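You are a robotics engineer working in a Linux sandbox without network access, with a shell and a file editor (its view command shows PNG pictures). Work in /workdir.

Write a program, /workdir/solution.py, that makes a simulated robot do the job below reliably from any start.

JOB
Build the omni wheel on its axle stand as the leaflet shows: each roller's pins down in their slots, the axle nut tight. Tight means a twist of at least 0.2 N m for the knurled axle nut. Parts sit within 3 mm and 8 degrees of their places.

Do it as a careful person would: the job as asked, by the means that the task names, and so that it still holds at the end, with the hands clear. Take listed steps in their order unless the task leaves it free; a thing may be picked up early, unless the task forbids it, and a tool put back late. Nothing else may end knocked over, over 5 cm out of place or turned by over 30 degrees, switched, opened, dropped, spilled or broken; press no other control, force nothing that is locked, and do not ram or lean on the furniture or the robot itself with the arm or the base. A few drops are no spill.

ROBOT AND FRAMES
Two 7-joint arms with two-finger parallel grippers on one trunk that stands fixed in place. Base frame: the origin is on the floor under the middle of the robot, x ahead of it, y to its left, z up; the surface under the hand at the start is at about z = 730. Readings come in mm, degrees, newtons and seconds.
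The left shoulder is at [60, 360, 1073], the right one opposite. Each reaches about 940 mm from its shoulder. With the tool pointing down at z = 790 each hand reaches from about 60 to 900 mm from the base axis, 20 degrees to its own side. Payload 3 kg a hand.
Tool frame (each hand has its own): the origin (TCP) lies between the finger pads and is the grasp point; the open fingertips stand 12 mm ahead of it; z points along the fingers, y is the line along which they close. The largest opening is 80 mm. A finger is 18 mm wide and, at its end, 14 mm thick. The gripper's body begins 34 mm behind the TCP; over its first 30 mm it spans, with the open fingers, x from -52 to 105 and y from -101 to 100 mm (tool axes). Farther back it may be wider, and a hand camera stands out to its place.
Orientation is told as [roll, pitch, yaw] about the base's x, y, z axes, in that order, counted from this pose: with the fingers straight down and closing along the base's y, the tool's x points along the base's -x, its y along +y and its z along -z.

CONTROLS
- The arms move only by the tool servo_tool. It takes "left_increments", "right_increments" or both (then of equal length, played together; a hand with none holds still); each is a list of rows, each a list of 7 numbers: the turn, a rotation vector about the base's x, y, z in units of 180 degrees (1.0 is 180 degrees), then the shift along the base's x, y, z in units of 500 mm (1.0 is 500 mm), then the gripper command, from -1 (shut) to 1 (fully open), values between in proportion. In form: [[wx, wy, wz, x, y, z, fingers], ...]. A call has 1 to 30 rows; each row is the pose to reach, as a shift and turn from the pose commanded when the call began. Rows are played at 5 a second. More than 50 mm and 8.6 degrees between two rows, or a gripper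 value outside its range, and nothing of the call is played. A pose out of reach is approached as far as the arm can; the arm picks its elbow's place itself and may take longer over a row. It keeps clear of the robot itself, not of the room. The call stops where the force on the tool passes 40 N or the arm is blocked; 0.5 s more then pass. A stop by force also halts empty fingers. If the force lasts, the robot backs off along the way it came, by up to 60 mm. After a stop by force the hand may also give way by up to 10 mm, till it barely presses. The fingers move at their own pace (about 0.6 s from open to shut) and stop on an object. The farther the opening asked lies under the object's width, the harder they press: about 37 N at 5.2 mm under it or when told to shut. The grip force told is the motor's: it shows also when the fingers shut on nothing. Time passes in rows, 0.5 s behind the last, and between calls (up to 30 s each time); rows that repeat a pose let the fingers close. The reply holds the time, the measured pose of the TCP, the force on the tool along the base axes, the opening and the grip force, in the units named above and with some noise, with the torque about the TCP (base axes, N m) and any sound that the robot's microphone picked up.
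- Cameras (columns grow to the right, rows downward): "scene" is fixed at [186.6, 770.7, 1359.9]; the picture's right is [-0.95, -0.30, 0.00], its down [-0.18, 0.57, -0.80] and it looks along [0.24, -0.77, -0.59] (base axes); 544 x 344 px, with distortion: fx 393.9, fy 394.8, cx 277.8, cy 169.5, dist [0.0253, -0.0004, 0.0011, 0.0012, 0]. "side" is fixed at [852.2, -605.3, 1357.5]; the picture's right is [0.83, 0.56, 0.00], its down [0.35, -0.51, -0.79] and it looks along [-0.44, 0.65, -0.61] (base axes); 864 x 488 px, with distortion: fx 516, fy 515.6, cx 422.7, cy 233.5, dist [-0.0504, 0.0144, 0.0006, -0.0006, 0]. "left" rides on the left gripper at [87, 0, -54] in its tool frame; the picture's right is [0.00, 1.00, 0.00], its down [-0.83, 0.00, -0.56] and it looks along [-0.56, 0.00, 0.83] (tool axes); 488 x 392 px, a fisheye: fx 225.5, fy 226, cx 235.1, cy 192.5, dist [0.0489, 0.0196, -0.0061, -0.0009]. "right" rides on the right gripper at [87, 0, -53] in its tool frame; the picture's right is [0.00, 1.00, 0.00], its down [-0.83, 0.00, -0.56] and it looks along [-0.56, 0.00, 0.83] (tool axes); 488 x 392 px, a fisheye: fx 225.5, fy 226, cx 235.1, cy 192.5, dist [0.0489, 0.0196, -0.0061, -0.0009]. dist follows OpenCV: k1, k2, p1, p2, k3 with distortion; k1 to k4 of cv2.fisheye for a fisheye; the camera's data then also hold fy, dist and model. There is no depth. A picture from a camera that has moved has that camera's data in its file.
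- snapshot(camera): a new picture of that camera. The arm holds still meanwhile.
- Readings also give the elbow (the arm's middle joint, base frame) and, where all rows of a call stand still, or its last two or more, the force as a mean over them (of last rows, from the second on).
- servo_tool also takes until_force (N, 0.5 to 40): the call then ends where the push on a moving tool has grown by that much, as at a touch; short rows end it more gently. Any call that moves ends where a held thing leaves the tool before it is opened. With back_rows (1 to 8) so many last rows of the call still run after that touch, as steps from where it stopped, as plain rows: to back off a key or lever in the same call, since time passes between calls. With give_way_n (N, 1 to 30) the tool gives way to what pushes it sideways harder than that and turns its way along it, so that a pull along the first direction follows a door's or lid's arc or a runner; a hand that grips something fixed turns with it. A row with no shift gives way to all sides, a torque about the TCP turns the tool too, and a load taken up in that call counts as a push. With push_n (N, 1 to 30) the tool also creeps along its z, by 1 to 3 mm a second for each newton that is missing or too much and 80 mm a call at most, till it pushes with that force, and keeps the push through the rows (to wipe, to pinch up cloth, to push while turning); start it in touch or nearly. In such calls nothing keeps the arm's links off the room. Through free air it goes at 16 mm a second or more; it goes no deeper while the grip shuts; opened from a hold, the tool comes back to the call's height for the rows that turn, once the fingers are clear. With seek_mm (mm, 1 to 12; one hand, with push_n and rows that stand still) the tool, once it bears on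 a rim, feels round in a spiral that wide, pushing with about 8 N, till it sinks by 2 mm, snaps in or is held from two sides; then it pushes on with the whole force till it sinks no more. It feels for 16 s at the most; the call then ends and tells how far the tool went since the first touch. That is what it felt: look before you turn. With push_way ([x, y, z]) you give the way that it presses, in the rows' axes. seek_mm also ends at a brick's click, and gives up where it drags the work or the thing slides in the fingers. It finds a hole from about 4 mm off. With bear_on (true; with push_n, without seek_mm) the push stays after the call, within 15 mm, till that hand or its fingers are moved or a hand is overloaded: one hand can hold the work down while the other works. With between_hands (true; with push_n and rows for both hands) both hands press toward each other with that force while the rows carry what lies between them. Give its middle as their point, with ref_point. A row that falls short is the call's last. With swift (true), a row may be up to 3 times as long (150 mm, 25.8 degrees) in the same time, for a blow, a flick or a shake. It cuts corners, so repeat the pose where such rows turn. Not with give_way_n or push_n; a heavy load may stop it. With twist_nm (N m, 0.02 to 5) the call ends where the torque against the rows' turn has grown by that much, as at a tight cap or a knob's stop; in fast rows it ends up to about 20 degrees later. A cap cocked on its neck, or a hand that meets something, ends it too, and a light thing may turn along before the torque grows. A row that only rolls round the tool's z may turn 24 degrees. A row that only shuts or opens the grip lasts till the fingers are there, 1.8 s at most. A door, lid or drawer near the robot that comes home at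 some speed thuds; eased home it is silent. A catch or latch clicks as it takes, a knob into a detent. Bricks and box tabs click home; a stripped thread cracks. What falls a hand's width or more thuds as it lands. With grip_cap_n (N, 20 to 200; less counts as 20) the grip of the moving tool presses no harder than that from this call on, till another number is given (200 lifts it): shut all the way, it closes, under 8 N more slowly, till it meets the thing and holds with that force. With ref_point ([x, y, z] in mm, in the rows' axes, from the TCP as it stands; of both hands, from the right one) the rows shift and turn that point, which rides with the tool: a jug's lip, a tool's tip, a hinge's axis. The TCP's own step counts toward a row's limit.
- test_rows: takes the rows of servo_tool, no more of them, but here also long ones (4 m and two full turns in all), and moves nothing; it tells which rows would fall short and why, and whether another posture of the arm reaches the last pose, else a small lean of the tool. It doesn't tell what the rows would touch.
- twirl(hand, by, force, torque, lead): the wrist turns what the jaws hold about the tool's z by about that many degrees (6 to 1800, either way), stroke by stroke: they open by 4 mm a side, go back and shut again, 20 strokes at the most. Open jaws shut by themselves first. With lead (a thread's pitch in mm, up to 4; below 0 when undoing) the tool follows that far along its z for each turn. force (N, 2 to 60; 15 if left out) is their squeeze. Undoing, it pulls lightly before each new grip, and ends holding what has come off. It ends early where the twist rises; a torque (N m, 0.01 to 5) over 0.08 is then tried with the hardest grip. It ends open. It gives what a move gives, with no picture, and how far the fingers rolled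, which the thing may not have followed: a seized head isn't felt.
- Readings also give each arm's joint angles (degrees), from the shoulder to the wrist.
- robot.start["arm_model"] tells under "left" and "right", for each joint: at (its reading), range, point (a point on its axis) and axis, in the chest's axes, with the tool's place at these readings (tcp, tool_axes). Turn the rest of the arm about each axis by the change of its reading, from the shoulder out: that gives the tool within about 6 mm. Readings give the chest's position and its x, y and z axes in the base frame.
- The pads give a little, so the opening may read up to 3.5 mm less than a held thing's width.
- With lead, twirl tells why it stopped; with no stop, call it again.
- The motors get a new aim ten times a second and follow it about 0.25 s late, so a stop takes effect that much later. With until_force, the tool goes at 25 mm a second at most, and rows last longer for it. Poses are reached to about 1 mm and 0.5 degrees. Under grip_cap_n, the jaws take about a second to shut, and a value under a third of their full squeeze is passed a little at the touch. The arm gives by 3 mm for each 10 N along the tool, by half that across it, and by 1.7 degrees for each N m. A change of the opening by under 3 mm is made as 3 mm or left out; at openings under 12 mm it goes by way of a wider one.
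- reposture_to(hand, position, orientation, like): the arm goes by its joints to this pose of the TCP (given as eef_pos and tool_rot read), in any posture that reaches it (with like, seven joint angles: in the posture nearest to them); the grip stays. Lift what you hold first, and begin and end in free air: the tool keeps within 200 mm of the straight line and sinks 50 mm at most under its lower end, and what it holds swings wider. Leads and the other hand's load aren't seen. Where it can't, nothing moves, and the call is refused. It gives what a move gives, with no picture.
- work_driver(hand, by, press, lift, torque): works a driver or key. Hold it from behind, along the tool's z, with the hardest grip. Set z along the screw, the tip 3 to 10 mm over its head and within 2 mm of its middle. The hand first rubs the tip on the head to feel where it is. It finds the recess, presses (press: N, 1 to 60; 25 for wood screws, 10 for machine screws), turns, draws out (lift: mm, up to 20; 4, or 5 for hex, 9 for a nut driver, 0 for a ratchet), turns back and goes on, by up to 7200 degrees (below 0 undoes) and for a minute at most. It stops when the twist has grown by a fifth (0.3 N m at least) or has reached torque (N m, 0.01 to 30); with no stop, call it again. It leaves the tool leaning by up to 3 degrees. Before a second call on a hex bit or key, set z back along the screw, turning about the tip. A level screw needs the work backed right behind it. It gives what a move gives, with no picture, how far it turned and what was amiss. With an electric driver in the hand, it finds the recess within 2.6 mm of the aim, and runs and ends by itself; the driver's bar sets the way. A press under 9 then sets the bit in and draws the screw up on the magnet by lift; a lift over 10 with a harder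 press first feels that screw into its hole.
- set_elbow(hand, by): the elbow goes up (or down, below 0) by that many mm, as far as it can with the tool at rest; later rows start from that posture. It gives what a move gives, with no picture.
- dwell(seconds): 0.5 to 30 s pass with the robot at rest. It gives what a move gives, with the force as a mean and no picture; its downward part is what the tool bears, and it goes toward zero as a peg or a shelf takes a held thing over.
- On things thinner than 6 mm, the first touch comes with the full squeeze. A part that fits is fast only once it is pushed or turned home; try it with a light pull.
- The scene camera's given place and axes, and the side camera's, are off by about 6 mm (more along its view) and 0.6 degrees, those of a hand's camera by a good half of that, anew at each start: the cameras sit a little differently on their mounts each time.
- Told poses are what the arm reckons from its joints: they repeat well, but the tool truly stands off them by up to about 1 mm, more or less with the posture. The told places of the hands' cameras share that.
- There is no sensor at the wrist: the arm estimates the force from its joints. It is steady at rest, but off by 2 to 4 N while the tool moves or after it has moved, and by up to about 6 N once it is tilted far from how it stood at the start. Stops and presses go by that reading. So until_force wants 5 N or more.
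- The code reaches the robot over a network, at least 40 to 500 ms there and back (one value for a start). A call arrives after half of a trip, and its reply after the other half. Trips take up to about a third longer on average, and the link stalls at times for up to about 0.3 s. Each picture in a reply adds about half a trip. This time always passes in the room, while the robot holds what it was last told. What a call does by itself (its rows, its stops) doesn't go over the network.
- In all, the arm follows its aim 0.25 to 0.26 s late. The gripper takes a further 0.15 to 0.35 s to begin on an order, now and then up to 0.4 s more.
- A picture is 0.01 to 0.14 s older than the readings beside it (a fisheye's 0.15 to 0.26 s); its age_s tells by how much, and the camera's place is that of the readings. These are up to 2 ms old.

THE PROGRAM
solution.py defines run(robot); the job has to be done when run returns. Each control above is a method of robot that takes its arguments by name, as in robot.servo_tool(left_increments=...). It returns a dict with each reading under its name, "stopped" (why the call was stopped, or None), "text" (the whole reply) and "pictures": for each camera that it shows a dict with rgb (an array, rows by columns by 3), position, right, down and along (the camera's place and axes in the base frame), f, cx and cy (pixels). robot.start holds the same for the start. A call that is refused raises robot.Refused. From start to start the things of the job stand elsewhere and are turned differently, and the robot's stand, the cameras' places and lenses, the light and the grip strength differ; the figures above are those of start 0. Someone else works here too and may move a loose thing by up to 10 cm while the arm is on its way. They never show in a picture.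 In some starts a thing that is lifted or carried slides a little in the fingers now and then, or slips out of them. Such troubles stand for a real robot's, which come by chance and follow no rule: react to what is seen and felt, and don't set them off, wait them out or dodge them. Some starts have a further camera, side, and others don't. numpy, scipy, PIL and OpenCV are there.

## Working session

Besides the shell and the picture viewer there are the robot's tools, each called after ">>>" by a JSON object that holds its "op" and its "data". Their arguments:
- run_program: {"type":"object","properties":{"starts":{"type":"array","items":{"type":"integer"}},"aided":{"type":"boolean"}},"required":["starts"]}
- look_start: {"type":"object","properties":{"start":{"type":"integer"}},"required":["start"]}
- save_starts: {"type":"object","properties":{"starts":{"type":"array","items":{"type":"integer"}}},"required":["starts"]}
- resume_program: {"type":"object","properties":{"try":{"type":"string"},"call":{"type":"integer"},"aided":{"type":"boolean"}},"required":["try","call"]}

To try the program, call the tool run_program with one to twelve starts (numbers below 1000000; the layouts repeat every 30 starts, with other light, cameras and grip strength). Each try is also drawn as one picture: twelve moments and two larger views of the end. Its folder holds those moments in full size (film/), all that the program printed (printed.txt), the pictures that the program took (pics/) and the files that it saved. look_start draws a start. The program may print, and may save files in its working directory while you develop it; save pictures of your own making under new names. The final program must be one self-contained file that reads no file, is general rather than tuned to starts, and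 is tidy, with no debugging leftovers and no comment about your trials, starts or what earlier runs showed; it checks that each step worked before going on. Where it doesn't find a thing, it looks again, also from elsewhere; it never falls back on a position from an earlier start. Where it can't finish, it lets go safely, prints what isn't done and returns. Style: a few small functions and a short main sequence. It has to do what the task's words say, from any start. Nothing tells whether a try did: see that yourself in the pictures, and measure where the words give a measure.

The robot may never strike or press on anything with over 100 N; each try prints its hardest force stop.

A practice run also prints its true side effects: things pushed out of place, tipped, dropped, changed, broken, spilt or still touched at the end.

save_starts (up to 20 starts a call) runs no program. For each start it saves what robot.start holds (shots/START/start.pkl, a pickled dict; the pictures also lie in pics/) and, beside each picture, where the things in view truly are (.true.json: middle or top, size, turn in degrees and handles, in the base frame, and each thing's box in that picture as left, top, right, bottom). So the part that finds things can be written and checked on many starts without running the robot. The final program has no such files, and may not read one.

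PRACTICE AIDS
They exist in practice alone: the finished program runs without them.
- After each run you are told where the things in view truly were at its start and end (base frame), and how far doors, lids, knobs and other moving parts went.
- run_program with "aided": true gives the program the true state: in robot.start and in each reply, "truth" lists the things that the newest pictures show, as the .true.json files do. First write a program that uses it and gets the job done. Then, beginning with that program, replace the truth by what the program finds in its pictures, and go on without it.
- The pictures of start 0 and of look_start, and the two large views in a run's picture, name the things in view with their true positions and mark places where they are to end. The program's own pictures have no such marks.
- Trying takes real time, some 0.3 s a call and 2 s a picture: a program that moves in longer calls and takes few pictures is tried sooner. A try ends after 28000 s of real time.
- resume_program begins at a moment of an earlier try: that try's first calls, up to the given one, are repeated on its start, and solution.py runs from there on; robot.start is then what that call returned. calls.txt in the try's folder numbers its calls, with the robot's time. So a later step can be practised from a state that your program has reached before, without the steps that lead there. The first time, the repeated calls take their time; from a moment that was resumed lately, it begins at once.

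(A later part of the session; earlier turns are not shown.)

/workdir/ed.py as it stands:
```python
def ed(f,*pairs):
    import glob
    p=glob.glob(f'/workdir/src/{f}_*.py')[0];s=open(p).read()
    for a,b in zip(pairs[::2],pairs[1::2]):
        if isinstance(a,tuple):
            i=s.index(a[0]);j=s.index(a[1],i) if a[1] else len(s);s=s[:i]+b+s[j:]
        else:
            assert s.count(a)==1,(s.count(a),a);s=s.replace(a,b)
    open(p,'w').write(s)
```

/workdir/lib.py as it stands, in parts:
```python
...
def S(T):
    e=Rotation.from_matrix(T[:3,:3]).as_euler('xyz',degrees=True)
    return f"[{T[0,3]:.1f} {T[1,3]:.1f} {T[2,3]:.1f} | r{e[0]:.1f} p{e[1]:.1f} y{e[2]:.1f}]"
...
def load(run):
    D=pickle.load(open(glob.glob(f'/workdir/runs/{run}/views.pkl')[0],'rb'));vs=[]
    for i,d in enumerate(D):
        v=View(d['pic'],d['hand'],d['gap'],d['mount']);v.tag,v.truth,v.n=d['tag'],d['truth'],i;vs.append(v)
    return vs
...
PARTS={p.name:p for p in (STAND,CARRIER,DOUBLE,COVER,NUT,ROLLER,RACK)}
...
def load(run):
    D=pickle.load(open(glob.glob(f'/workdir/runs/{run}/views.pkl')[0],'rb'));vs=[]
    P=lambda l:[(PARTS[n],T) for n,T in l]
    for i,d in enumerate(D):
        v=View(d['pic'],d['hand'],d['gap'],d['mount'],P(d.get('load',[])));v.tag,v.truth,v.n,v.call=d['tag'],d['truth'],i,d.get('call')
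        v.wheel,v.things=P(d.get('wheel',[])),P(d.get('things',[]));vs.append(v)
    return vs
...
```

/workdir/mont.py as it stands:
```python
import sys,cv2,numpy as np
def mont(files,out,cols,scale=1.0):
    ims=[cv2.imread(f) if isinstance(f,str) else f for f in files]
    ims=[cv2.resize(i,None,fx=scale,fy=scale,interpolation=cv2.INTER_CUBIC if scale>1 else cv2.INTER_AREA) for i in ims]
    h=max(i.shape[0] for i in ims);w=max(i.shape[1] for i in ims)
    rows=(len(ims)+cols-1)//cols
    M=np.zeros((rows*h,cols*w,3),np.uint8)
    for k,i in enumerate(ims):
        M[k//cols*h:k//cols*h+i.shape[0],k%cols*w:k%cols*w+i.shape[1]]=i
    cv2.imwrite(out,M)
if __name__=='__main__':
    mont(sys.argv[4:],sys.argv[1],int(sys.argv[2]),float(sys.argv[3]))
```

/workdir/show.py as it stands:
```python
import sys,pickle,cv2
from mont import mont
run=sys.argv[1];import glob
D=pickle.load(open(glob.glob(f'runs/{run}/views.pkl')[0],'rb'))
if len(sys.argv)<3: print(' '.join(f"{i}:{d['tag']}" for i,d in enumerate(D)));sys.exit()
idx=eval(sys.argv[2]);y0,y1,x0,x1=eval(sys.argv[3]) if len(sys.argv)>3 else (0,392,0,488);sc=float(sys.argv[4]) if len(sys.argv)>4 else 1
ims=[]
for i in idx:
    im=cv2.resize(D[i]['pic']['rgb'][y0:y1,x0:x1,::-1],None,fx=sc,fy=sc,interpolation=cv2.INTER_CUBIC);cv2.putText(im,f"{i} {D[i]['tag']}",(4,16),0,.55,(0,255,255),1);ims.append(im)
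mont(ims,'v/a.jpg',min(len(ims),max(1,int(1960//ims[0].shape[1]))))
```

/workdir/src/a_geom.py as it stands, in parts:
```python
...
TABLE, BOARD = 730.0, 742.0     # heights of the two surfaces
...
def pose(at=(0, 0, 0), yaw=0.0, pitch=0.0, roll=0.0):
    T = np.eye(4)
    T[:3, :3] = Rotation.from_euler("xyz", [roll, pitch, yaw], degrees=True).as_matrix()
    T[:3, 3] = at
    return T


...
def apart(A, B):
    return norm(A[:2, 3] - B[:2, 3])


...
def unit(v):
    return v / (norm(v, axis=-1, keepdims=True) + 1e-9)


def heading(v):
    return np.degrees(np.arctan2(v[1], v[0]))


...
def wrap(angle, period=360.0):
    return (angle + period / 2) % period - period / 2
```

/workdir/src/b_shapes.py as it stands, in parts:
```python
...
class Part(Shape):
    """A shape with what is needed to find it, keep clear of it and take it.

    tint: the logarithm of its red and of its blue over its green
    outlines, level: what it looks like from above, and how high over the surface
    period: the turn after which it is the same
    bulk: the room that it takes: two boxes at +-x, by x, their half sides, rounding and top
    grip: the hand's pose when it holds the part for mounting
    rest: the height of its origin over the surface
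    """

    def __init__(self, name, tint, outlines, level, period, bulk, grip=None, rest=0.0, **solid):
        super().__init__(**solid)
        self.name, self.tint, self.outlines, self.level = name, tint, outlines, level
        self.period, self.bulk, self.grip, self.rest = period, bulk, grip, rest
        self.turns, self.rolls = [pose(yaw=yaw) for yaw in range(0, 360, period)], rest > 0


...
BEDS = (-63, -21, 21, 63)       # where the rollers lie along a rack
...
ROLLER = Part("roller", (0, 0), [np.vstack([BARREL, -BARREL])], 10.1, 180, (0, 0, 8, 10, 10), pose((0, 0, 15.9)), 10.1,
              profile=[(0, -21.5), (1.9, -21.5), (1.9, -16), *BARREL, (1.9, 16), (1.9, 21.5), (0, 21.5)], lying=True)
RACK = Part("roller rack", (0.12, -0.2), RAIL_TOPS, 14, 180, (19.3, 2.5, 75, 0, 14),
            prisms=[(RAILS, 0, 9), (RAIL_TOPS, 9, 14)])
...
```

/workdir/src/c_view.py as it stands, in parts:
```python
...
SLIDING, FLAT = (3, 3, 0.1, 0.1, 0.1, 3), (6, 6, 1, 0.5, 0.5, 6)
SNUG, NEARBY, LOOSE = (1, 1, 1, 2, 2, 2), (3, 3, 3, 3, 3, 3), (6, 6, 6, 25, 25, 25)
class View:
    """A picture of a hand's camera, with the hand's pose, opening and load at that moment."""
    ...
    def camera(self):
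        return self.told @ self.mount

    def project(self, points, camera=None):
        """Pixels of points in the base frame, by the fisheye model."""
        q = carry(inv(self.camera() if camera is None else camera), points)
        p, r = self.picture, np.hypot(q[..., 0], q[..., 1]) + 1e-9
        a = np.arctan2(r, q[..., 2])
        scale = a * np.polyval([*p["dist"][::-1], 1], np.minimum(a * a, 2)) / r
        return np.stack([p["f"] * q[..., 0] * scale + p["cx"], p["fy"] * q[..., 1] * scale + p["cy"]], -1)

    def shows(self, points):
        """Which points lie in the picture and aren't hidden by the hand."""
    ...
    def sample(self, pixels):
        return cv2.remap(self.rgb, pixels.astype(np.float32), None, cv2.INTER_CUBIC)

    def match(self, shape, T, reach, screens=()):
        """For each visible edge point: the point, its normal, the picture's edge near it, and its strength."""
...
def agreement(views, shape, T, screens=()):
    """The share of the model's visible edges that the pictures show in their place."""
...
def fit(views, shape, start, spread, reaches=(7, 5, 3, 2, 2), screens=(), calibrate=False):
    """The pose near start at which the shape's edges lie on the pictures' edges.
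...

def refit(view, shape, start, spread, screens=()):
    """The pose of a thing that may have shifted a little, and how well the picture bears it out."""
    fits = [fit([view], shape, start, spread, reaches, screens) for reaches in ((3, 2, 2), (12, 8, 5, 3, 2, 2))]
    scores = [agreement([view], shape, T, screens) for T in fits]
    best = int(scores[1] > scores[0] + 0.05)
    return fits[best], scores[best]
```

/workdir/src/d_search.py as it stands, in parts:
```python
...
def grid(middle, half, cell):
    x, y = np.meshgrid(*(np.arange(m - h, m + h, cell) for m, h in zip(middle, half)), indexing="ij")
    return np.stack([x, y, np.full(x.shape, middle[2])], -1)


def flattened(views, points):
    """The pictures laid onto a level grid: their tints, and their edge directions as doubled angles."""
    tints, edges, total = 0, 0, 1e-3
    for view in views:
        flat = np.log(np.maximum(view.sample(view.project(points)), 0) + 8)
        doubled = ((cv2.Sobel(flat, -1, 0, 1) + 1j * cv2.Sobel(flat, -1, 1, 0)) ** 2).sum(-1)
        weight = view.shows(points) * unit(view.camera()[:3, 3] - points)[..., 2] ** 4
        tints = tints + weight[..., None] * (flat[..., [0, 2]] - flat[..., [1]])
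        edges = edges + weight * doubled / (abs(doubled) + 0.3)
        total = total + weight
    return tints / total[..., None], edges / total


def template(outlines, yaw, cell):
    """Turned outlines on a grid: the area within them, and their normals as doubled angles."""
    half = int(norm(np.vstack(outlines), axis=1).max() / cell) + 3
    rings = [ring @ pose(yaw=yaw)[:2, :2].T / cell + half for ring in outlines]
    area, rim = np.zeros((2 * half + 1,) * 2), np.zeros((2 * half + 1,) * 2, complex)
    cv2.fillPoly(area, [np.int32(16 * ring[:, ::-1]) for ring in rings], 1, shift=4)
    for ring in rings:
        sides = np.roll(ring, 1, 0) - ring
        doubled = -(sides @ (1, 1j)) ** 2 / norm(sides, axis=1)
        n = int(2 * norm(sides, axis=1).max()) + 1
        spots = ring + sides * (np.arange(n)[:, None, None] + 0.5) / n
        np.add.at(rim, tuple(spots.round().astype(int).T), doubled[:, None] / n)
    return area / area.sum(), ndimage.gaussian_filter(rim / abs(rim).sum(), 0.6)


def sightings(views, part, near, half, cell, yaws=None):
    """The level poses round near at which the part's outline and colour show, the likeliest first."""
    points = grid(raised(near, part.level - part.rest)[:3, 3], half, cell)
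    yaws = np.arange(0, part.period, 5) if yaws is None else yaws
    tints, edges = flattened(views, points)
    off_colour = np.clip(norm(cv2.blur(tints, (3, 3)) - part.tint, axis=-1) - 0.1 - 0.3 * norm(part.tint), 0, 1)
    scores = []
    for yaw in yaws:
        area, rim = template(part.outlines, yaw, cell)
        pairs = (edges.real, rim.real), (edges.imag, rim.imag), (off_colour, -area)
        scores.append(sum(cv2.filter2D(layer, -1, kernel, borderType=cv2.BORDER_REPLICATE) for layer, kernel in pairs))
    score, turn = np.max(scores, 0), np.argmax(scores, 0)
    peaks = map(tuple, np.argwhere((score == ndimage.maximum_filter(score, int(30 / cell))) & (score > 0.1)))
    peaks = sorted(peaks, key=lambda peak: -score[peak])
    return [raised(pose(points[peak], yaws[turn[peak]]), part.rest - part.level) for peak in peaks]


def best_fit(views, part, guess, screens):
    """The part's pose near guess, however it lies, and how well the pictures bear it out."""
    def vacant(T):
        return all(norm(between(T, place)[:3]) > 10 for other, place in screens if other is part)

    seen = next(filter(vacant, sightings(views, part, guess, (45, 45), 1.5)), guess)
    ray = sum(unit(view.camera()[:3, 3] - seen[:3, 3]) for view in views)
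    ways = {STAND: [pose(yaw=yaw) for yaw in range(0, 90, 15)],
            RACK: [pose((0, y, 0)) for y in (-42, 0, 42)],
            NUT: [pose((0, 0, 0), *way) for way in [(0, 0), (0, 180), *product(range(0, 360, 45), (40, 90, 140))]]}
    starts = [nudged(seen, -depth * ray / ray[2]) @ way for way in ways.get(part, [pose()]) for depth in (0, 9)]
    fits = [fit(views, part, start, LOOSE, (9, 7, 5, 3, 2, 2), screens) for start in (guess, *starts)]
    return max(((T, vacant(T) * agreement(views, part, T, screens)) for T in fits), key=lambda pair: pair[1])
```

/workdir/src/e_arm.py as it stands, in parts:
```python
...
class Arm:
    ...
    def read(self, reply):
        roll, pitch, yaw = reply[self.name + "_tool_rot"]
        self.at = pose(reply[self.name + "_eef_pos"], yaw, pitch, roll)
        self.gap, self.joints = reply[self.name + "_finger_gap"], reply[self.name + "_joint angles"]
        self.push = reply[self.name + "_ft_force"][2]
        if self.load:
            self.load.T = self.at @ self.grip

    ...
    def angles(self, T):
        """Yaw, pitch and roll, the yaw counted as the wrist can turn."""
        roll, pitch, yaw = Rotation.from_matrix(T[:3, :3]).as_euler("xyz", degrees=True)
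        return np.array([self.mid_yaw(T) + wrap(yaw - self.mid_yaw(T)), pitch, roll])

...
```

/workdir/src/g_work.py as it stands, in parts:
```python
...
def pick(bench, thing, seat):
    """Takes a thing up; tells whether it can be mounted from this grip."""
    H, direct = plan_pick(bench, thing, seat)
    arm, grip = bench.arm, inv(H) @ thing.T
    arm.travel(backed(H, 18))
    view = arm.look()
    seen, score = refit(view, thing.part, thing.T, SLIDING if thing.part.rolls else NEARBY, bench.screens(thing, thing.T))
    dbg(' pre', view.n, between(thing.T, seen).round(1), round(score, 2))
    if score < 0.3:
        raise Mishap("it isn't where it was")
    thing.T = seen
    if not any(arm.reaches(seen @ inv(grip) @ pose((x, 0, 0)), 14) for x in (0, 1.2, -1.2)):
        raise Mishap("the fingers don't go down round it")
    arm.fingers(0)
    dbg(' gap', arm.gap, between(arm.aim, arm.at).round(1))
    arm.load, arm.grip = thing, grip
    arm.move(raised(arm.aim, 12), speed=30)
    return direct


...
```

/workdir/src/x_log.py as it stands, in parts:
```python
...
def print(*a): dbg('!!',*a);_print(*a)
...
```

```bash
cd /workdir; cat > t19.py <<'E'
from lib import *
import lib
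from multiprocessing import Pool
np.set_printoptions(precision=2,suppress=True,linewidth=170)
loc=pickle.load(open('v/loc.pkl','rb'));sw=pickle.load(open('v/sw.pkl','rb'))
def flat2(views, points, soft):
    tints, edges, grads, total = 0, 0, 0, 1e-3
    for view in views:
        flat = np.log(np.maximum(view.sample(view.project(points)), 0) + 8)
        g=(cv2.Sobel(flat, -1, 0, 1) + 1j * cv2.Sobel(flat, -1, 1, 0))
        doubled = (g ** 2).sum(-1)
        weight = view.shows(points) * unit(view.camera()[:3, 3] - points)[..., 2] ** 4
        tints = tints + weight[..., None] * np.dstack([flat[..., [0, 2]] - flat[..., [1]],flat[...,1]-np.log(np.median(view.rgb)+8)])
        edges = edges + weight * doubled / (abs(doubled) + soft)
        total = total + weight
    return tints / total[..., None], edges / total
def sight(views,near,half,cell,variants):
    part=ROLLER;points=grid(near[:3,3],half,cell);yaws=np.arange(0,180,5);out=[]
    tm=[template(part.outlines,y,cell) for y in yaws];f=lambda a,k:cv2.filter2D(a,-1,k,borderType=cv2.BORDER_REPLICATE)
    cache={}
    for soft,wc,wd,th in variants:
        if soft not in cache:
            tints,edges=flat2(views,points,soft);cache[soft]=np.array([f(edges.real,r.real)+f(edges.imag,r.imag) for a,r in tm])
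        t=cv2.blur(tints,(3,3));off=wc*np.clip(norm(t[...,:2],axis=-1)-.1,0,1)+wd*np.clip(t[...,2]+th,0,1)
        sc=cache[soft]-np.array([f(off,a) for a,r in tm]);score=sc.max(0)
        pk=sorted(map(tuple,np.argwhere((score==ndimage.maximum_filter(score,int(30/cell)))&(score>-0.1))),key=lambda p:-score[p])
        out.append([(points[p],score[p],yaws[sc[:,p[0],p[1]].argmax()]) for p in pk])
    return out
VAR=[(.3,1,0,0),(.3,1,1,.5),(.3,1,.5,.7),(.1,1,1,.5),(.1,1,.5,.7),(.1,2,1,.5),(.1,1,1,.35)]
def job(a):
    kind,run,i,ds=a;vs=[View(d['pic'],d['hand'],d['gap'],d['mount']) for d in ds]
    tr={tuple(t['centre']):t for d in ds for t in d['truth'] or [] if t['name']=='rubber roller'}
    racks=[T for n,T in ds[-1]['things'] if n=='roller rack']
    if len(racks)<2: return []
    beds=[(R@pose((0,b,11)))[:3,3] for R in racks for b in BEDS]
    if kind=='loc':
        near=pose(np.r_[np.mean([(v.hand@pose((-25,0,0)))[:2,3] for v in vs],0),752]);half,cell=(45,45),1.5
    else:
        near=pose((racks[0][:3,3]+racks[1][:3,3])/2,wrap(heading(racks[0][:,0]),180))@pose((24,203,10));half,cell=(230,430),2
    loose=[np.array(c) for c in tr if c[2]<762 and min(norm(c-b) for b in beds)>6 and (abs(np.array(c[:2])-near[:2,3])<np.array(half)-8).all()]
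    if not loose: return []
    res=sight(vs,near,half,cell,VAR);c=loose[0];o=[]
    for r in res:
        hit=[s for p,s,y in r if norm(p[:2]-c[:2])<8];oth=[s for p,s,y in r if min(norm(p[:2]-np.array(k[:2])) for k in tr)>20]
        o.append((hit[0] if hit else -1,oth[0] if oth else -.1))
    return [(kind,run,i,np.array(o))]
if __name__=='__main__':
    R=sum(Pool(2).map(job,[('loc',x[0],x[1],x[3]) for x in loc if x[2]=='roller']+[('sw',*x) for x in sw]),[])
    for k,run,i,o in R:
        if (o[:,0]-o[:,1]).min()<.12: print(k,run,i,' '.join(f"{a:.2f}/{b:.2f}" for a,b in o))
    for kind in('loc','sw'):
        O=np.array([r[3] for r in R if r[0]==kind]);print(kind,len(O),(O[...,0]>O[...,1]).mean(0),np.percentile(O[...,0]-O[...,1],20,axis=0))
E
time python3 t19.py
```

```text
loc 025_start15 98 0.53/0.41 0.52/0.40 0.48/0.39 0.56/0.43 0.52/0.42 0.55/0.43 0.57/0.44
loc 027_start1 59 0.38/0.39 -1.00/0.38 0.25/0.38 -1.00/0.41 -1.00/0.41 -1.00/0.36 0.39/0.41
loc 027_start1 62 0.42/0.39 0.37/-0.10 0.33/0.38 0.41/0.43 0.38/0.43 -1.00/0.37 0.47/0.44
loc 027_start1 110 0.39/0.42 -1.00/0.41 -1.00/0.41 -1.00/0.43 -1.00/0.43 -1.00/0.38 0.40/0.44
loc 027_start1 120 0.41/0.46 0.30/0.45 0.28/0.45 0.35/0.48 0.33/0.48 0.27/0.42 0.43/0.48
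loc 027_start1 123 0.40/0.40 0.35/0.38 0.32/0.37 0.40/0.42 0.37/0.42 0.31/0.38 0.45/0.44
loc 027_start1 137 0.41/0.41 0.36/0.37 0.32/0.37 0.40/0.39 0.36/0.41 0.30/0.37 0.45/0.43
loc 027_start1 147 0.39/0.45 -1.00/0.45 -1.00/0.45 0.32/0.47 -1.00/0.47 0.24/0.43 0.40/0.48
loc 027_start1 154 0.40/0.47 0.29/0.46 0.27/0.46 0.34/0.49 0.32/0.49 0.26/0.44 0.42/0.50
loc 027_start1 174 0.43/0.38 0.37/0.29 0.34/0.28 0.41/0.33 0.39/0.31 0.33/0.34 0.47/0.41
loc 027_start1 181 0.40/0.46 0.35/0.45 0.32/0.41 0.40/0.49 0.37/0.45 0.31/0.48 0.45/0.49
loc 027_start1 188 0.38/0.40 0.26/0.39 -1.00/0.39 -1.00/0.41 -1.00/0.41 -1.00/0.37 0.39/0.42
loc 027_start1 198 0.40/0.45 0.30/0.44 0.28/0.44 0.35/0.47 0.32/0.47 0.27/0.41 0.42/0.47
loc 027_start1 211 0.38/0.40 0.33/-0.10 -1.00/-0.10 0.39/-0.10 0.35/-0.10 -1.00/-0.10 0.43/-0.03
loc 027_start1 218 0.43/0.39 0.37/0.34 0.35/0.27 0.41/0.37 0.39/0.34 0.33/0.36 0.47/0.42
loc 027_start1 232 0.40/0.41 0.35/0.39 0.32/0.38 0.40/0.43 0.36/0.42 0.31/0.40 0.45/0.44
loc 027_start1 239 0.40/0.45 0.35/0.45 0.31/0.40 0.39/0.49 0.36/0.44 0.30/0.48 0.44/0.49
loc 027_start1 246 0.40/0.43 0.29/0.42 0.27/0.42 0.34/0.45 0.32/0.45 0.26/0.40 0.42/0.45
loc 027_start1 256 0.39/0.45 0.29/0.44 0.26/0.44 0.35/0.47 0.32/0.47 0.26/0.41 0.40/0.47
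loc 027_start1 269 0.40/0.41 0.36/0.40 0.32/0.39 0.41/0.44 0.37/0.43 0.31/0.40 0.45/0.44
loc 027_start1 283 0.41/0.39 0.35/0.38 0.32/0.37 0.40/0.42 0.37/0.41 0.31/0.36 0.45/0.42
loc 027_start1 290 0.38/0.43 0.33/0.38 0.30/0.38 0.38/0.42 0.35/0.41 0.29/0.41 0.43/0.46
loc 027_start1 304 0.39/0.42 0.33/0.39 0.30/0.38 0.38/0.43 0.35/0.42 0.29/0.41 0.43/0.45
loc 027_start1 311 0.38/0.48 0.33/0.48 0.30/0.44 0.37/0.52 0.34/0.48 -1.00/0.51 0.42/0.52
loc 027_start1 321 0.41/0.44 0.29/0.43 0.27/0.43 0.34/0.47 0.32/0.47 0.26/0.41 0.42/0.47
loc 027_start1 328 0.39/0.45 0.28/0.44 0.25/0.44 0.33/0.46 0.30/0.46 0.24/0.40 0.40/0.46
loc 027_start1 338 0.40/0.44 0.36/0.43 0.33/0.43 0.41/0.47 0.38/0.46 0.32/0.42 0.45/0.47
loc 027_start1 348 0.39/0.39 -1.00/0.31 -1.00/0.29 0.37/0.37 -1.00/0.33 0.28/0.35 0.42/0.41
sw 025_start15 94 0.58/0.51 0.54/0.50 0.53/0.49 0.58/0.55 0.56/0.54 0.55/0.54 0.60/0.56
sw 027_start1 55 0.54/0.54 0.51/0.50 0.48/0.49 -1.00/0.53 -1.00/0.52 -1.00/0.50 0.56/0.55
sw 027_start1 77 0.61/0.55 0.59/0.51 0.56/0.50 0.64/0.53 0.61/0.53 0.64/0.51 0.65/0.55
sw 027_start1 106 0.47/0.50 0.43/0.45 0.40/0.45 0.45/0.48 0.43/0.48 0.41/0.45 0.48/0.50
sw 027_start1 116 0.42/0.41 0.40/0.33 0.40/0.30 0.44/0.37 0.43/0.33 0.32/0.34 0.45/0.42
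sw 027_start1 130 0.45/0.51 0.41/0.46 0.39/0.46 0.44/0.49 0.42/0.49 0.40/0.45 0.46/0.51
sw 027_start1 140 0.47/0.53 0.42/0.47 0.40/0.47 0.45/0.51 0.43/0.51 0.42/0.47 0.48/0.53
sw 027_start1 150 0.42/0.44 0.40/0.38 0.40/0.38 0.44/0.42 0.44/0.42 0.32/0.35 0.45/0.44
sw 027_start1 160 0.40/0.47 0.33/0.25 0.30/0.22 0.35/0.31 0.32/0.30 0.30/0.34 0.40/0.47
sw 027_start1 170 0.30/0.53 -1.00/0.46 -1.00/0.44 -1.00/0.49 -1.00/0.47 -1.00/0.44 0.31/0.53
sw 027_start1 184 0.47/0.56 0.43/0.51 0.41/0.50 0.46/0.54 0.44/0.53 0.42/0.51 0.48/0.56
sw 027_start1 194 0.41/0.46 0.39/0.37 0.39/0.37 0.43/0.41 0.43/0.41 0.31/0.35 0.44/0.43
sw 027_start1 204 0.38/0.49 0.33/0.30 0.30/0.26 0.35/0.34 0.32/0.34 0.30/0.35 0.39/0.48
sw 027_start1 214 0.30/0.51 0.27/0.44 -1.00/0.43 0.28/0.47 0.27/0.45 -1.00/0.42 0.31/0.51
sw 027_start1 225 0.47/0.52 0.44/0.46 0.41/0.46 0.47/0.49 -1.00/0.50 0.43/0.46 0.49/0.52
sw 027_start1 242 0.48/0.54 0.44/0.50 0.42/0.50 0.47/0.53 0.44/0.53 0.43/0.50 0.49/0.55
sw 027_start1 252 0.40/0.44 0.38/0.28 0.38/0.22 0.42/0.42 0.41/0.42 0.29/0.35 0.43/0.43
sw 027_start1 262 0.36/0.49 -1.00/0.43 -1.00/0.41 -1.00/0.46 -1.00/0.45 -1.00/0.43 0.35/0.48
sw 027_start1 276 0.47/0.52 0.44/0.47 0.41/0.47 0.46/0.51 0.43/0.50 0.43/0.47 0.48/0.53
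sw 027_start1 297 0.49/0.53 0.45/0.48 0.43/0.48 0.48/0.51 0.45/0.51 0.44/0.48 0.50/0.53
sw 027_start1 314 0.47/0.53 0.43/0.48 0.41/0.48 0.46/0.51 0.43/0.51 0.42/0.48 0.48/0.53
sw 027_start1 324 0.40/0.42 0.37/0.29 0.37/0.24 0.40/0.35 0.40/0.35 0.28/0.32 0.41/0.38
sw 027_start1 334 0.40/0.47 0.32/0.40 0.30/0.38 0.34/0.44 0.31/0.42 0.30/0.41 0.39/0.48
sw 027_start1 344 -1.00/0.54 -1.00/0.46 -1.00/0.45 -1.00/0.50 -1.00/0.48 -1.00/0.44 -1.00/0.54
sw 027_start9 79 0.58/0.52 0.57/0.39 0.57/0.33 0.61/0.47 0.60/0.41 0.61/0.47 0.61/0.47
sw 027_start9 97 0.48/0.51 0.48/0.32 0.47/0.29 0.52/0.37 0.51/0.32 0.52/0.37 0.52/0.43
sw 027_start9 107 0.46/0.55 0.46/0.35 0.46/0.32 0.52/0.38 0.52/0.35 0.50/0.38 0.52/0.39
sw 027_start9 117 0.37/0.52 0.37/0.39 0.35/0.38 0.42/0.42 0.40/0.41 0.42/0.41 0.42/0.44
sw 027_start9 127 0.36/0.55 0.35/0.44 0.33/0.43 0.40/0.48 0.37/0.46 0.39/0.48 0.40/0.52
loc 49 [0.57 0.53 0.49 0.55 0.51 0.45 0.65] [-0.04 -0.14 -0.16 -0.12 -0.15 -0.16 -0.04]
sw 30 [0.2  0.47 0.43 0.43 0.37 0.23 0.37] [-0.11 -0.07 -0.09 -0.08 -0.12 -0.1  -0.1 ]
real	0m50.086s
user	1m5.127s
sys	0m3.863s
```

```bash
cd /workdir; python3 show.py 027_start1 '[55,56,57,58,110,111,112,99]'; cp v/a.jpg v/b.jpg; python3 show.py 027_start2 '[76,77,78,79]'; python3 -c "
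import cv2,numpy as np;cv2.imwrite('v/a.jpg',np.vstack([cv2.imread('v/b.jpg'),cv2.imread('v/a.jpg')]))"
```

```text
(no output)
```

View /workdir/v/a.jpg

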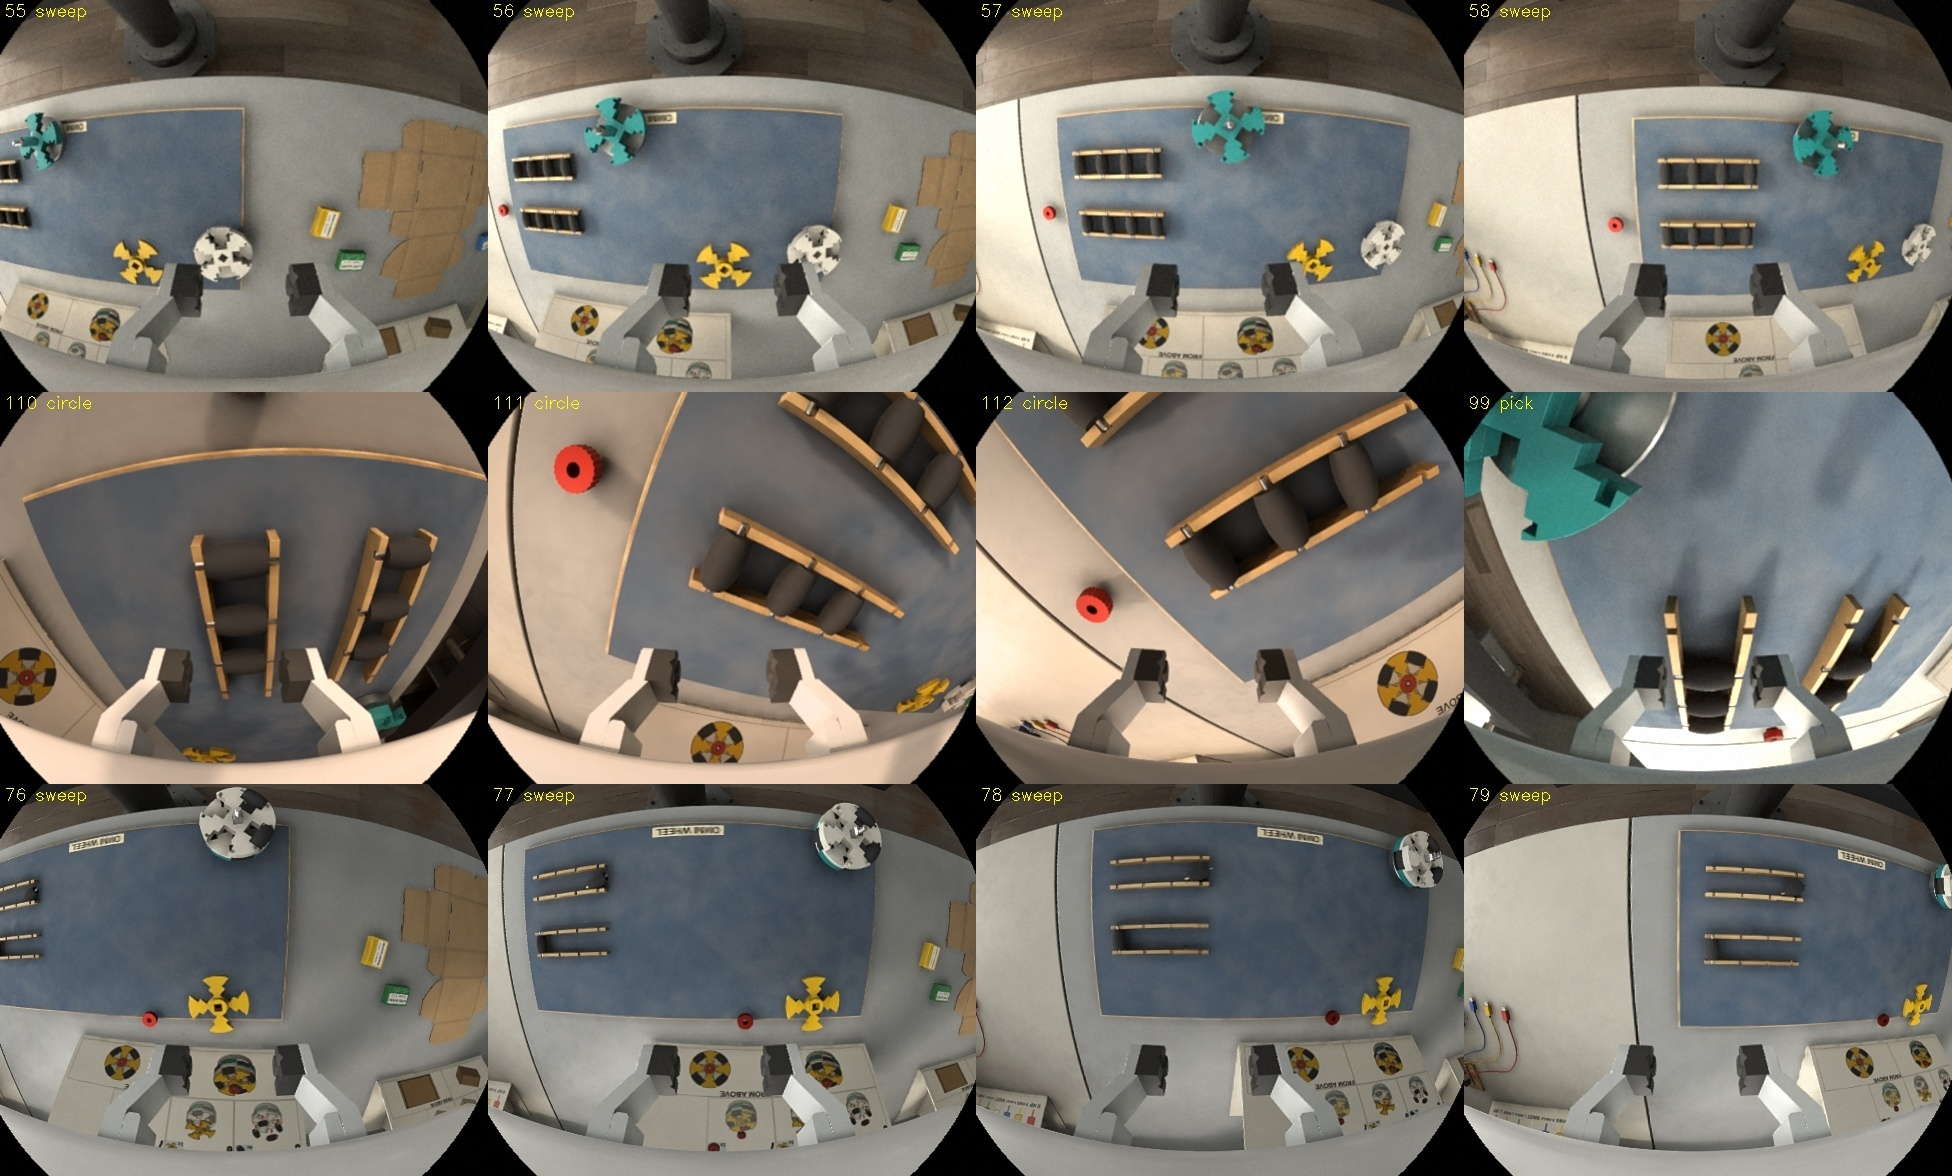

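```bash
cd /workdir; cat > t19.py <<'E'
from lib import *
import lib
from multiprocessing import Pool
np.set_printoptions(precision=2,suppress=True,linewidth=170)
loc=pickle.load(open('v/loc.pkl','rb'));sw=pickle.load(open('v/sw.pkl','rb'))
first={}
for run,i,ds in sw: first.setdefault(run,[(np.array(t['centre']),t['yaw']) for d in ds for t in d['truth'] or [] if t['name']=='rubber roller'])
def flat2(views, points, soft):
    tints, edges, grads, total = 0, 0, 0, 1e-3
    for view in views:
        flat = np.log((np.maximum(view.sample(view.project(points)), 0) + 8)/(np.percentile(view.rgb,80,(0,1))+8))
        g=(cv2.Sobel(flat, -1, 0, 1) + 1j * cv2.Sobel(flat, -1, 1, 0))
        doubled = (g ** 2).sum(-1)
        weight = view.shows(points) * unit(view.camera()[:3, 3] - points)[..., 2] ** 4
        tints = tints + weight[..., None] * flat
        edges = edges + weight * doubled / (abs(doubled) + soft)
        total = total + weight
    return tints / total[..., None], edges / total
def sight(views,near,half,cell,variants):
    part=ROLLER;points=grid(near[:3,3],half,cell);yaws=np.arange(0,180,5);out=[]
    tm=[template(part.outlines,y,cell) for y in yaws];f=lambda a,k:cv2.filter2D(a,-1,k,borderType=cv2.BORDER_REPLICATE)
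    cache={}
    for soft,wc,wd,th in variants:
        if soft not in cache:
            tints,edges=flat2(views,points,soft);cache[soft]=np.array([f(edges.real,r.real)+f(edges.imag,r.imag) for a,r in tm])
        t=cv2.blur(tints,(3,3));V=t.max(-1);off=wc*np.clip(norm(t[...,::2]-t[...,1:2],axis=-1)-.1,0,1)+wd*np.clip(V+th if th>0 else V-np.median(V)-th,0,1)
        sc=cache[soft]-np.array([f(off,a) for a,r in tm]);score=sc.max(0)
        pk=sorted(map(tuple,np.argwhere((score==ndimage.maximum_filter(score,int(30/cell)))&(score>-0.5))),key=lambda p:-score[p])
        out.append([(points[p],score[p],yaws[sc[:,p[0],p[1]].argmax()]) for p in pk])
    return out
VAR=[(.3,1,0,0),(.3,1,1,.8),(.3,1,1,1),(.3,1,.5,1.2),(.3,1,1,-.4),(.3,1,1,-.6),(.3,1,.5,-.8),(.3,1,1,-.8)]
def job(a):
    kind,run,i,ds=a;vs=[View(d['pic'],d['hand'],d['gap'],d['mount']) for d in ds]
    tr={tuple(t['centre']):t for d in ds for t in d['truth'] or [] if t['name']=='rubber roller'}
    al=[t['centre'] for d in ds for t in d['truth'] or [] if t['name'].split()[-1] in('roller','carrier','cover','stand','nut')]
    bd=[t for d in ds for t in d['truth'] or [] if t['name']=='blue project board']
    if kind=='loc':
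        near=pose(np.r_[np.mean([(v.hand@pose((-25,0,0)))[:2,3] for v in vs],0),752]);half,cell=(45,45),1.5
    else:
        if not bd: return []
        near=pose((*bd[0]['centre'][:2],752));half,cell=(230,430),2
    low=[c for c in tr if c[2]<762 and (abs(np.array(c[:2])-near[:2,3])<np.array(half)-12).all()]
    if not low: return []
    res=sight(vs,near,half,cell,VAR);O=[]
    for c in low:
      o=[];loose=not any(norm(c-p)<5 and abs(wrap(y-tr[c]['yaw'],180))<5 for p,y in first.get(run,[]))
      for r in res:
        hit=[s for p,s,y in r if norm(p[:2]-c[:2])<(8 if kind=='loc' else 25)];oth=[s for p,s,y in r if min(norm(p[:2]-np.array(k[:2])) for k in al)>25]
        o.append((hit[0] if hit else -1,oth[0] if oth else -.5))
      O.append((kind,run,i,np.array(o),loose))
    return O
if __name__=='__main__':
    R=sum(Pool(2).map(job,[('loc',x[0],x[1],x[3]) for x in loc if x[2] in('roller','roller rack') and not(x[0]=='027_start1' and x[1]>160)]+[('sw',*x) for x in sw if not(x[0]=='027_start1' and x[1]>160)]),[])
    for k,run,i,o,l in R:
        if l and (o[:,0]-o[:,1])[1:].min()<.05: print(k,run,i,' '.join(f"{a:.2f}/{b:.2f}" for a,b in o))
    for kind in('loc','sw'):
      for l in(0,1):
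        O=np.array([r[3] for r in R if r[0]==kind and r[4]==l]);print(kind,'loose',l,len(O),(O[...,0]>O[...,1]).mean(0),np.percentile(O[...,0]-O[...,1],20,axis=0),np.percentile(O[...,0],10,axis=0))
E
time python3 t19.py
```

```text
sw 027_start2 76 0.32/0.59 0.32/0.34 0.29/0.34 0.24/0.33 0.32/0.35 0.30/0.34 0.27/0.34 0.22/0.33
sw 027_start2 93 0.33/0.57 0.32/0.34 0.30/0.34 0.25/0.33 0.33/0.34 0.31/0.34 0.28/0.34 0.23/0.33
sw 027_start2 109 0.33/0.59 0.32/0.34 0.29/0.32 0.24/0.31 0.32/0.35 0.31/0.33 0.27/0.32 0.21/0.31
sw 027_start2 119 0.36/0.54 0.36/0.36 0.34/0.35 0.29/0.33 0.36/0.38 0.35/0.35 0.32/0.34 0.27/0.33
sw 027_start2 129 0.37/0.53 0.35/0.37 0.33/0.34 0.28/0.28 0.36/0.37 0.34/0.36 0.32/0.33 0.30/0.31
sw 027_start2 139 0.41/0.54 0.40/0.40 0.36/0.39 0.32/0.34 0.40/0.41 0.39/0.40 0.37/0.39 0.33/0.37
sw 027_start9 117 0.38/0.55 0.38/0.35 0.36/0.31 0.32/0.28 0.38/0.37 0.38/0.35 0.36/0.33 0.35/0.30
sw 027_start9 127 0.37/0.55 0.37/0.42 0.33/0.34 0.28/0.33 0.37/0.47 0.37/0.40 0.34/0.41 0.31/0.33
loc loose 0 145 [1.   0.98 0.94 0.95 0.97 0.79 0.93 0.63] [ 0.25  0.37  0.46  0.4   0.48 -0.54  0.41 -0.5 ] [ 0.42  0.39  0.29  0.28  0.31 -1.    0.17 -1.  ]
loc loose 1 22 [0.95 1.   1.   1.   1.   1.   1.   1.  ] [0.35 0.8  0.83 0.63 0.59 0.78 0.6  0.82] [0.47 0.45 0.33 0.34 0.43 0.36 0.34 0.24]
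sw loose 0 339 [0.47 1.   0.99 1.   0.99 1.   1.   0.97] [-0.05  0.1   0.1   0.12  0.09  0.1   0.11  0.08] [0.47 0.43 0.35 0.35 0.45 0.43 0.41 0.35]
sw loose 1 13 [0.23 0.54 0.46 0.54 0.46 0.46 0.46 0.46] [-0.22 -0.02 -0.03 -0.06 -0.02 -0.02 -0.05 -0.08] [0.33 0.32 0.29 0.24 0.33 0.31 0.27 0.22]
real	1m32.186s
user	2m50.848s
sys	0m5.624s
```

```bash
cd /workdir; rm -rf old; cp -r src old; python3 - <<'E'
from ed import ed
ed('b','''    tint: the logarithm of its red and of its blue over its green
''','''    tint: the logarithm of its red and of its blue over its green
    light: the logarithm of how light it is at most, against the light parts of a picture
''','grip=None, rest=0.0, **solid):','grip=None, rest=0.0, light=np.inf, **solid):',
'self.name, self.tint, self.outlines, self.level = name, tint, outlines, level','self.name, self.tint, self.light, self.outlines, self.level = name, tint, light, outlines, level',
'''(1.9, 21.5), (0, 21.5)], lying=True)''','''(1.9, 21.5), (0, 21.5)],
              lying=True, light=-0.8)''')
ed('d',('def flattened','def template'),'''def flattened(views, points):
    """The pictures laid onto a level grid: their colours as logarithms, their edges as doubled angles."""
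    colours, edges, total = 0, 0, 1e-3
    for view in views:
        flat = np.log((np.maximum(view.sample(view.project(points)), 0) + 8) / float(np.percentile(view.rgb, 80) + 8))
        doubled = ((cv2.Sobel(flat, -1, 0, 1) + 1j * cv2.Sobel(flat, -1, 1, 0)) ** 2).sum(-1)
        weight = view.shows(points) * unit(view.camera()[:3, 3] - points)[..., 2] ** 4
        colours = colours + weight[..., None] * flat
        edges = edges + weight * doubled / (abs(doubled) + 0.3)
        total = total + weight
    return cv2.blur(colours / total[..., None], (3, 3)), edges / total


''','''    tints, edges = flattened(views, points)
    off_colour = np.clip(norm(cv2.blur(tints, (3, 3)) - part.tint, axis=-1) - 0.1 - 0.3 * norm(part.tint), 0, 1)
''','''    colours, edges = flattened(views, points)
    off_tint = norm(colours[..., ::2] - colours[..., 1:2] - part.tint, axis=-1) - 0.1 - 0.3 * norm(part.tint)
    off_colour = np.clip(off_tint, 0, 1) + np.clip(colours.max(-1) - part.light, 0, 1)
''','''    fits = [fit(views, part, start, LOOSE, (9, 7, 5, 3, 2, 2), screens) for start in (guess, *starts)]
    return max(((T, vacant(T) * agreement(views, part, T, screens)) for T in fits), key=lambda pair: pair[1])
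''','''    fits = [refit(views, part, start, LOOSE, screens) for start in (guess, *starts)]
    return max(((T, vacant(T) * score) for T, score in fits), key=lambda pair: pair[1])
''')
ed('c',('def refit',None),'''def refit(views, shape, start, spread, screens=()):
    """The pose of a thing that lies at start or a little off it, and how well the pictures bear it out."""
    fits = [fit(views, shape, start, spread, reaches, screens) for reaches in ((3, 2, 2), (12, 8, 5, 3, 2, 2))]
    scores = [agreement(views, shape, T, screens) for T in fits]
    best = int(scores[1] > scores[0] + 0.05)
    return fits[best], scores[best]


''')
s=open('src/g_work.py').read().replace('refit(view,','refit([view],');open('src/g_work.py','w').write(s)
E
cat > tloc.py <<'E'
from lib import *
import sys,re,time
from multiprocessing import Pool
np.set_printoptions(precision=2,suppress=True,linewidth=170)
loc=[x for x in pickle.load(open('v/loc.pkl','rb')) if re.fullmatch(sys.argv[1],x[2]) and not(x[0]=='027_start1' and x[1]>160)][::int(sys.argv[2]) if len(sys.argv)>2 else 1]
def job(a):
    run,i,name,ds,line=a;part=PARTS[name];vs=[View(d['pic'],d['hand'],d['gap'],d['mount']) for d in ds];d=ds[-1]
    xy=np.mean([(v.hand@pose((-25,0,0)))[:2,3] for v in vs],0);g=pose((*xy,BOARD+part.rest))
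    al=[(PARTS[n],T) for n,T in d['things']+d['wheel'][1:]]
    me=[k for k,(p,T) in enumerate(al) if p is part and apart(T,g)<(8 if part is ROLLER else 30)]
    if me: g=al.pop(me[0])[1]
    t0=time.time();T,sc=best_fit(vs,part,g,[(p,P) for p,P in al if apart(P,g)<90 and (p is not part or part in(ROLLER,RACK))])
    tr=[t['centre'] for d in ds for t in d['truth'] or [] if t['name'].endswith(name)]
    err=lambda p:min([norm((np.array(c)-p)[:2+part.rolls]) for c in tr]+[99])
    m=re.search(r'\[(\S+) (\S+) (\S+) \|.*?\] (\S+)',line);old=np.array(m.groups(),float)
    return run,i,name,sc,err(T[:3,3]),old[3],err(old[:3]),norm(old[:3]-T[:3,3]),min([norm(np.array(c[:2])-xy) for c in tr]+[999]),time.time()-t0
if __name__=='__main__':
    R=Pool(2).map(job,loc,1)
    for name in sorted({r[2] for r in R}):
        A=np.array([r[3:] for r in R if r[2]==name]);ok=A[:,1]<3.5
        print(name,len(A),'ok',ok.sum(),'old ok',(A[:,3]<3.5).sum(),'score ok',np.percentile(A[ok,0],[0,5,50]) if ok.any() else '','err',A[ok,1].mean() if ok.any() else '','bad scores',np.sort(A[~ok,0])[::-1][:8],'time',A[:,-1].mean())
    for r in R:
        if r[2]!='roller rack' and (r[4]>3.5 and (r[8]<40 or r[3]>.38) or r[4]<3.5 and r[3]<.5) or r[2]=='roller rack' and r[7]>1: print(r[:3],np.array(r[3:]))
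E
time python3 tloc.py roller
```

```text
roller 102 ok 63 old ok 62 score ok [0.47 0.49 0.63] err 1.3714808846213302 bad scores [0.49 0.44 0.42 0.39 0.38 0.37 0.36 0.35] time 0.4874328608606376
('025_start7', 45, 'roller') [0.49 2.17 0.5  1.41 3.2  2.78 0.6 ]
('025_start7', 63, 'roller') [0.47 0.45 0.54 0.45 0.11 0.64 0.61]
('025_start7', 69, 'roller') [0.49 3.26 0.56 0.51 3.11 0.28 0.6 ]
('025_start7', 87, 'roller') [0.47 1.16 0.51 1.59 0.45 0.12 0.55]
('025_start7', 93, 'roller') [0.49 0.35 0.53 0.3  0.14 0.53 0.56]
('027_start1', 59, 'roller') [ 0.24 22.46  0.37  6.92 28.12  1.78  0.43]
('027_start1', 62, 'roller') [ 0.25 20.67  0.4   4.93 21.15  1.14  0.39]
('027_start1', 110, 'roller') [ 0.23 22.7   0.32  5.51 23.09  1.17  0.41]
('027_start1', 113, 'roller') [ 0.31 18.45  0.33 19.31  1.89 20.86  0.57]
('027_start1', 120, 'roller') [ 0.25 22.88  0.35  4.65 20.73  3.06  0.4 ]
('027_start1', 123, 'roller') [ 0.3  21.08  0.42  7.42 20.09  1.13  0.38]
('027_start1', 137, 'roller') [0.33 6.54 0.35 5.32 1.47 2.5  0.38]
('027_start1', 144, 'roller') [ 0.35 18.61  0.28 21.   51.04 20.73  0.59]
('027_start1', 147, 'roller') [ 0.24 23.07  0.33  5.31 23.04  1.77  0.47]
('027_start1', 154, 'roller') [ 0.25 22.34  0.35  5.92 22.    3.43  0.47]
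('027_start1', 157, 'roller') [ 0.44 73.41  0.35 62.63 15.16 52.6   0.52]
('027_start2', 73, 'roller') [ 0.14  7.41  0.18 28.81 22.2  25.29  0.42]
('027_start2', 133, 'roller') [  0.39  99.     0.34  99.     3.28 125.25   0.38]
('027_start2', 136, 'roller') [  0.49  99.     0.35  99.    14.41 147.13   0.43]
('027_start2', 143, 'roller') [  0.42  99.     0.31  99.     6.39 124.37   0.4 ]
real	0m26.756s
user	0m50.779s
sys	0m0.644s
```

```bash
cd /workdir; cat > t17.py <<'E'
from lib import *
np.set_printoptions(precision=1,suppress=True,linewidth=170)
for run,ns,c,yaw in [('027_start9',(94,95,96),(470,-82,753),66),('027_start2',(73,74,75),(407,-54,752),23)]:
    vs=load(run);vs=[vs[n] for n in ns];T=pose(c,yaw);scr=[x for x in vs[0].things if x[0] is RACK]
    print([S(x) for x in sightings(vs,ROLLER,pose((*np.mean([(v.hand@pose((-25,0,0)))[:2,3] for v in vs],0),752)),(45,45),1.5)])
    for sp in (FLAT,LOOSE):
      for s in (scr,()):
        P,sc=refit(vs,ROLLER,T,sp,s);print(S(P),sc,[round(agreement([v],ROLLER,P,s),2) for v in vs])
    for v in vs: print(np.percentile(v.match(ROLLER,P,2.5,scr)[3],[10,25,50,75,90]))
E
python3 t17.py
```

```text
['[471.6 -73.8 752.0 | r0.0 p0.0 y90.0]']
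[469.4 -82.4 751.8 | r-0.3 p0.0 y71.3] 0.5844340920448303 [0.55, 0.63, 0.57]
[469.5 -82.2 752.1 | r-0.2 p0.0 y70.4] 0.5151312947273254 [0.52, 0.56, 0.47]
[469.4 -81.8 752.4 | r-6.2 p0.0 y75.2] 0.6449414491653442 [0.61, 0.64, 0.68]
[469.4 -81.8 752.5 | r-6.3 p0.0 y75.3] 0.6354777216911316 [0.61, 0.63, 0.67]
[ 0.1  4.2 14.2 24.8 47.9]
[ 0.7  4.1 10.6 17.7 57.8]
[ 2.7  6.2 10.2 25.9 55.5]
['[399.8 -52.4 752.0 | r0.0 p0.0 y175.0]']
[407.7 -54.0 752.1 | r-0.1 p0.0 y23.0] 0.4144528806209564 [0.39, 0.44, 0.42]
[407.7 -54.0 752.1 | r-0.1 p0.0 y23.0] 0.4164263904094696 [0.4, 0.43, 0.42]
[407.7 -54.1 752.1 | r-0.9 p0.0 y22.7] 0.4075767695903778 [0.39, 0.43, 0.41]
[407.7 -54.0 752.1 | r-0.6 p0.0 y22.9] 0.41029566526412964 [0.4, 0.42, 0.41]
[ 0.   1.2  3.5 14.8 58.8]
[ 0.   1.2  6.1 18.1 66.3]
[ 0.2  1.3  6.  22.6 66.8]
```

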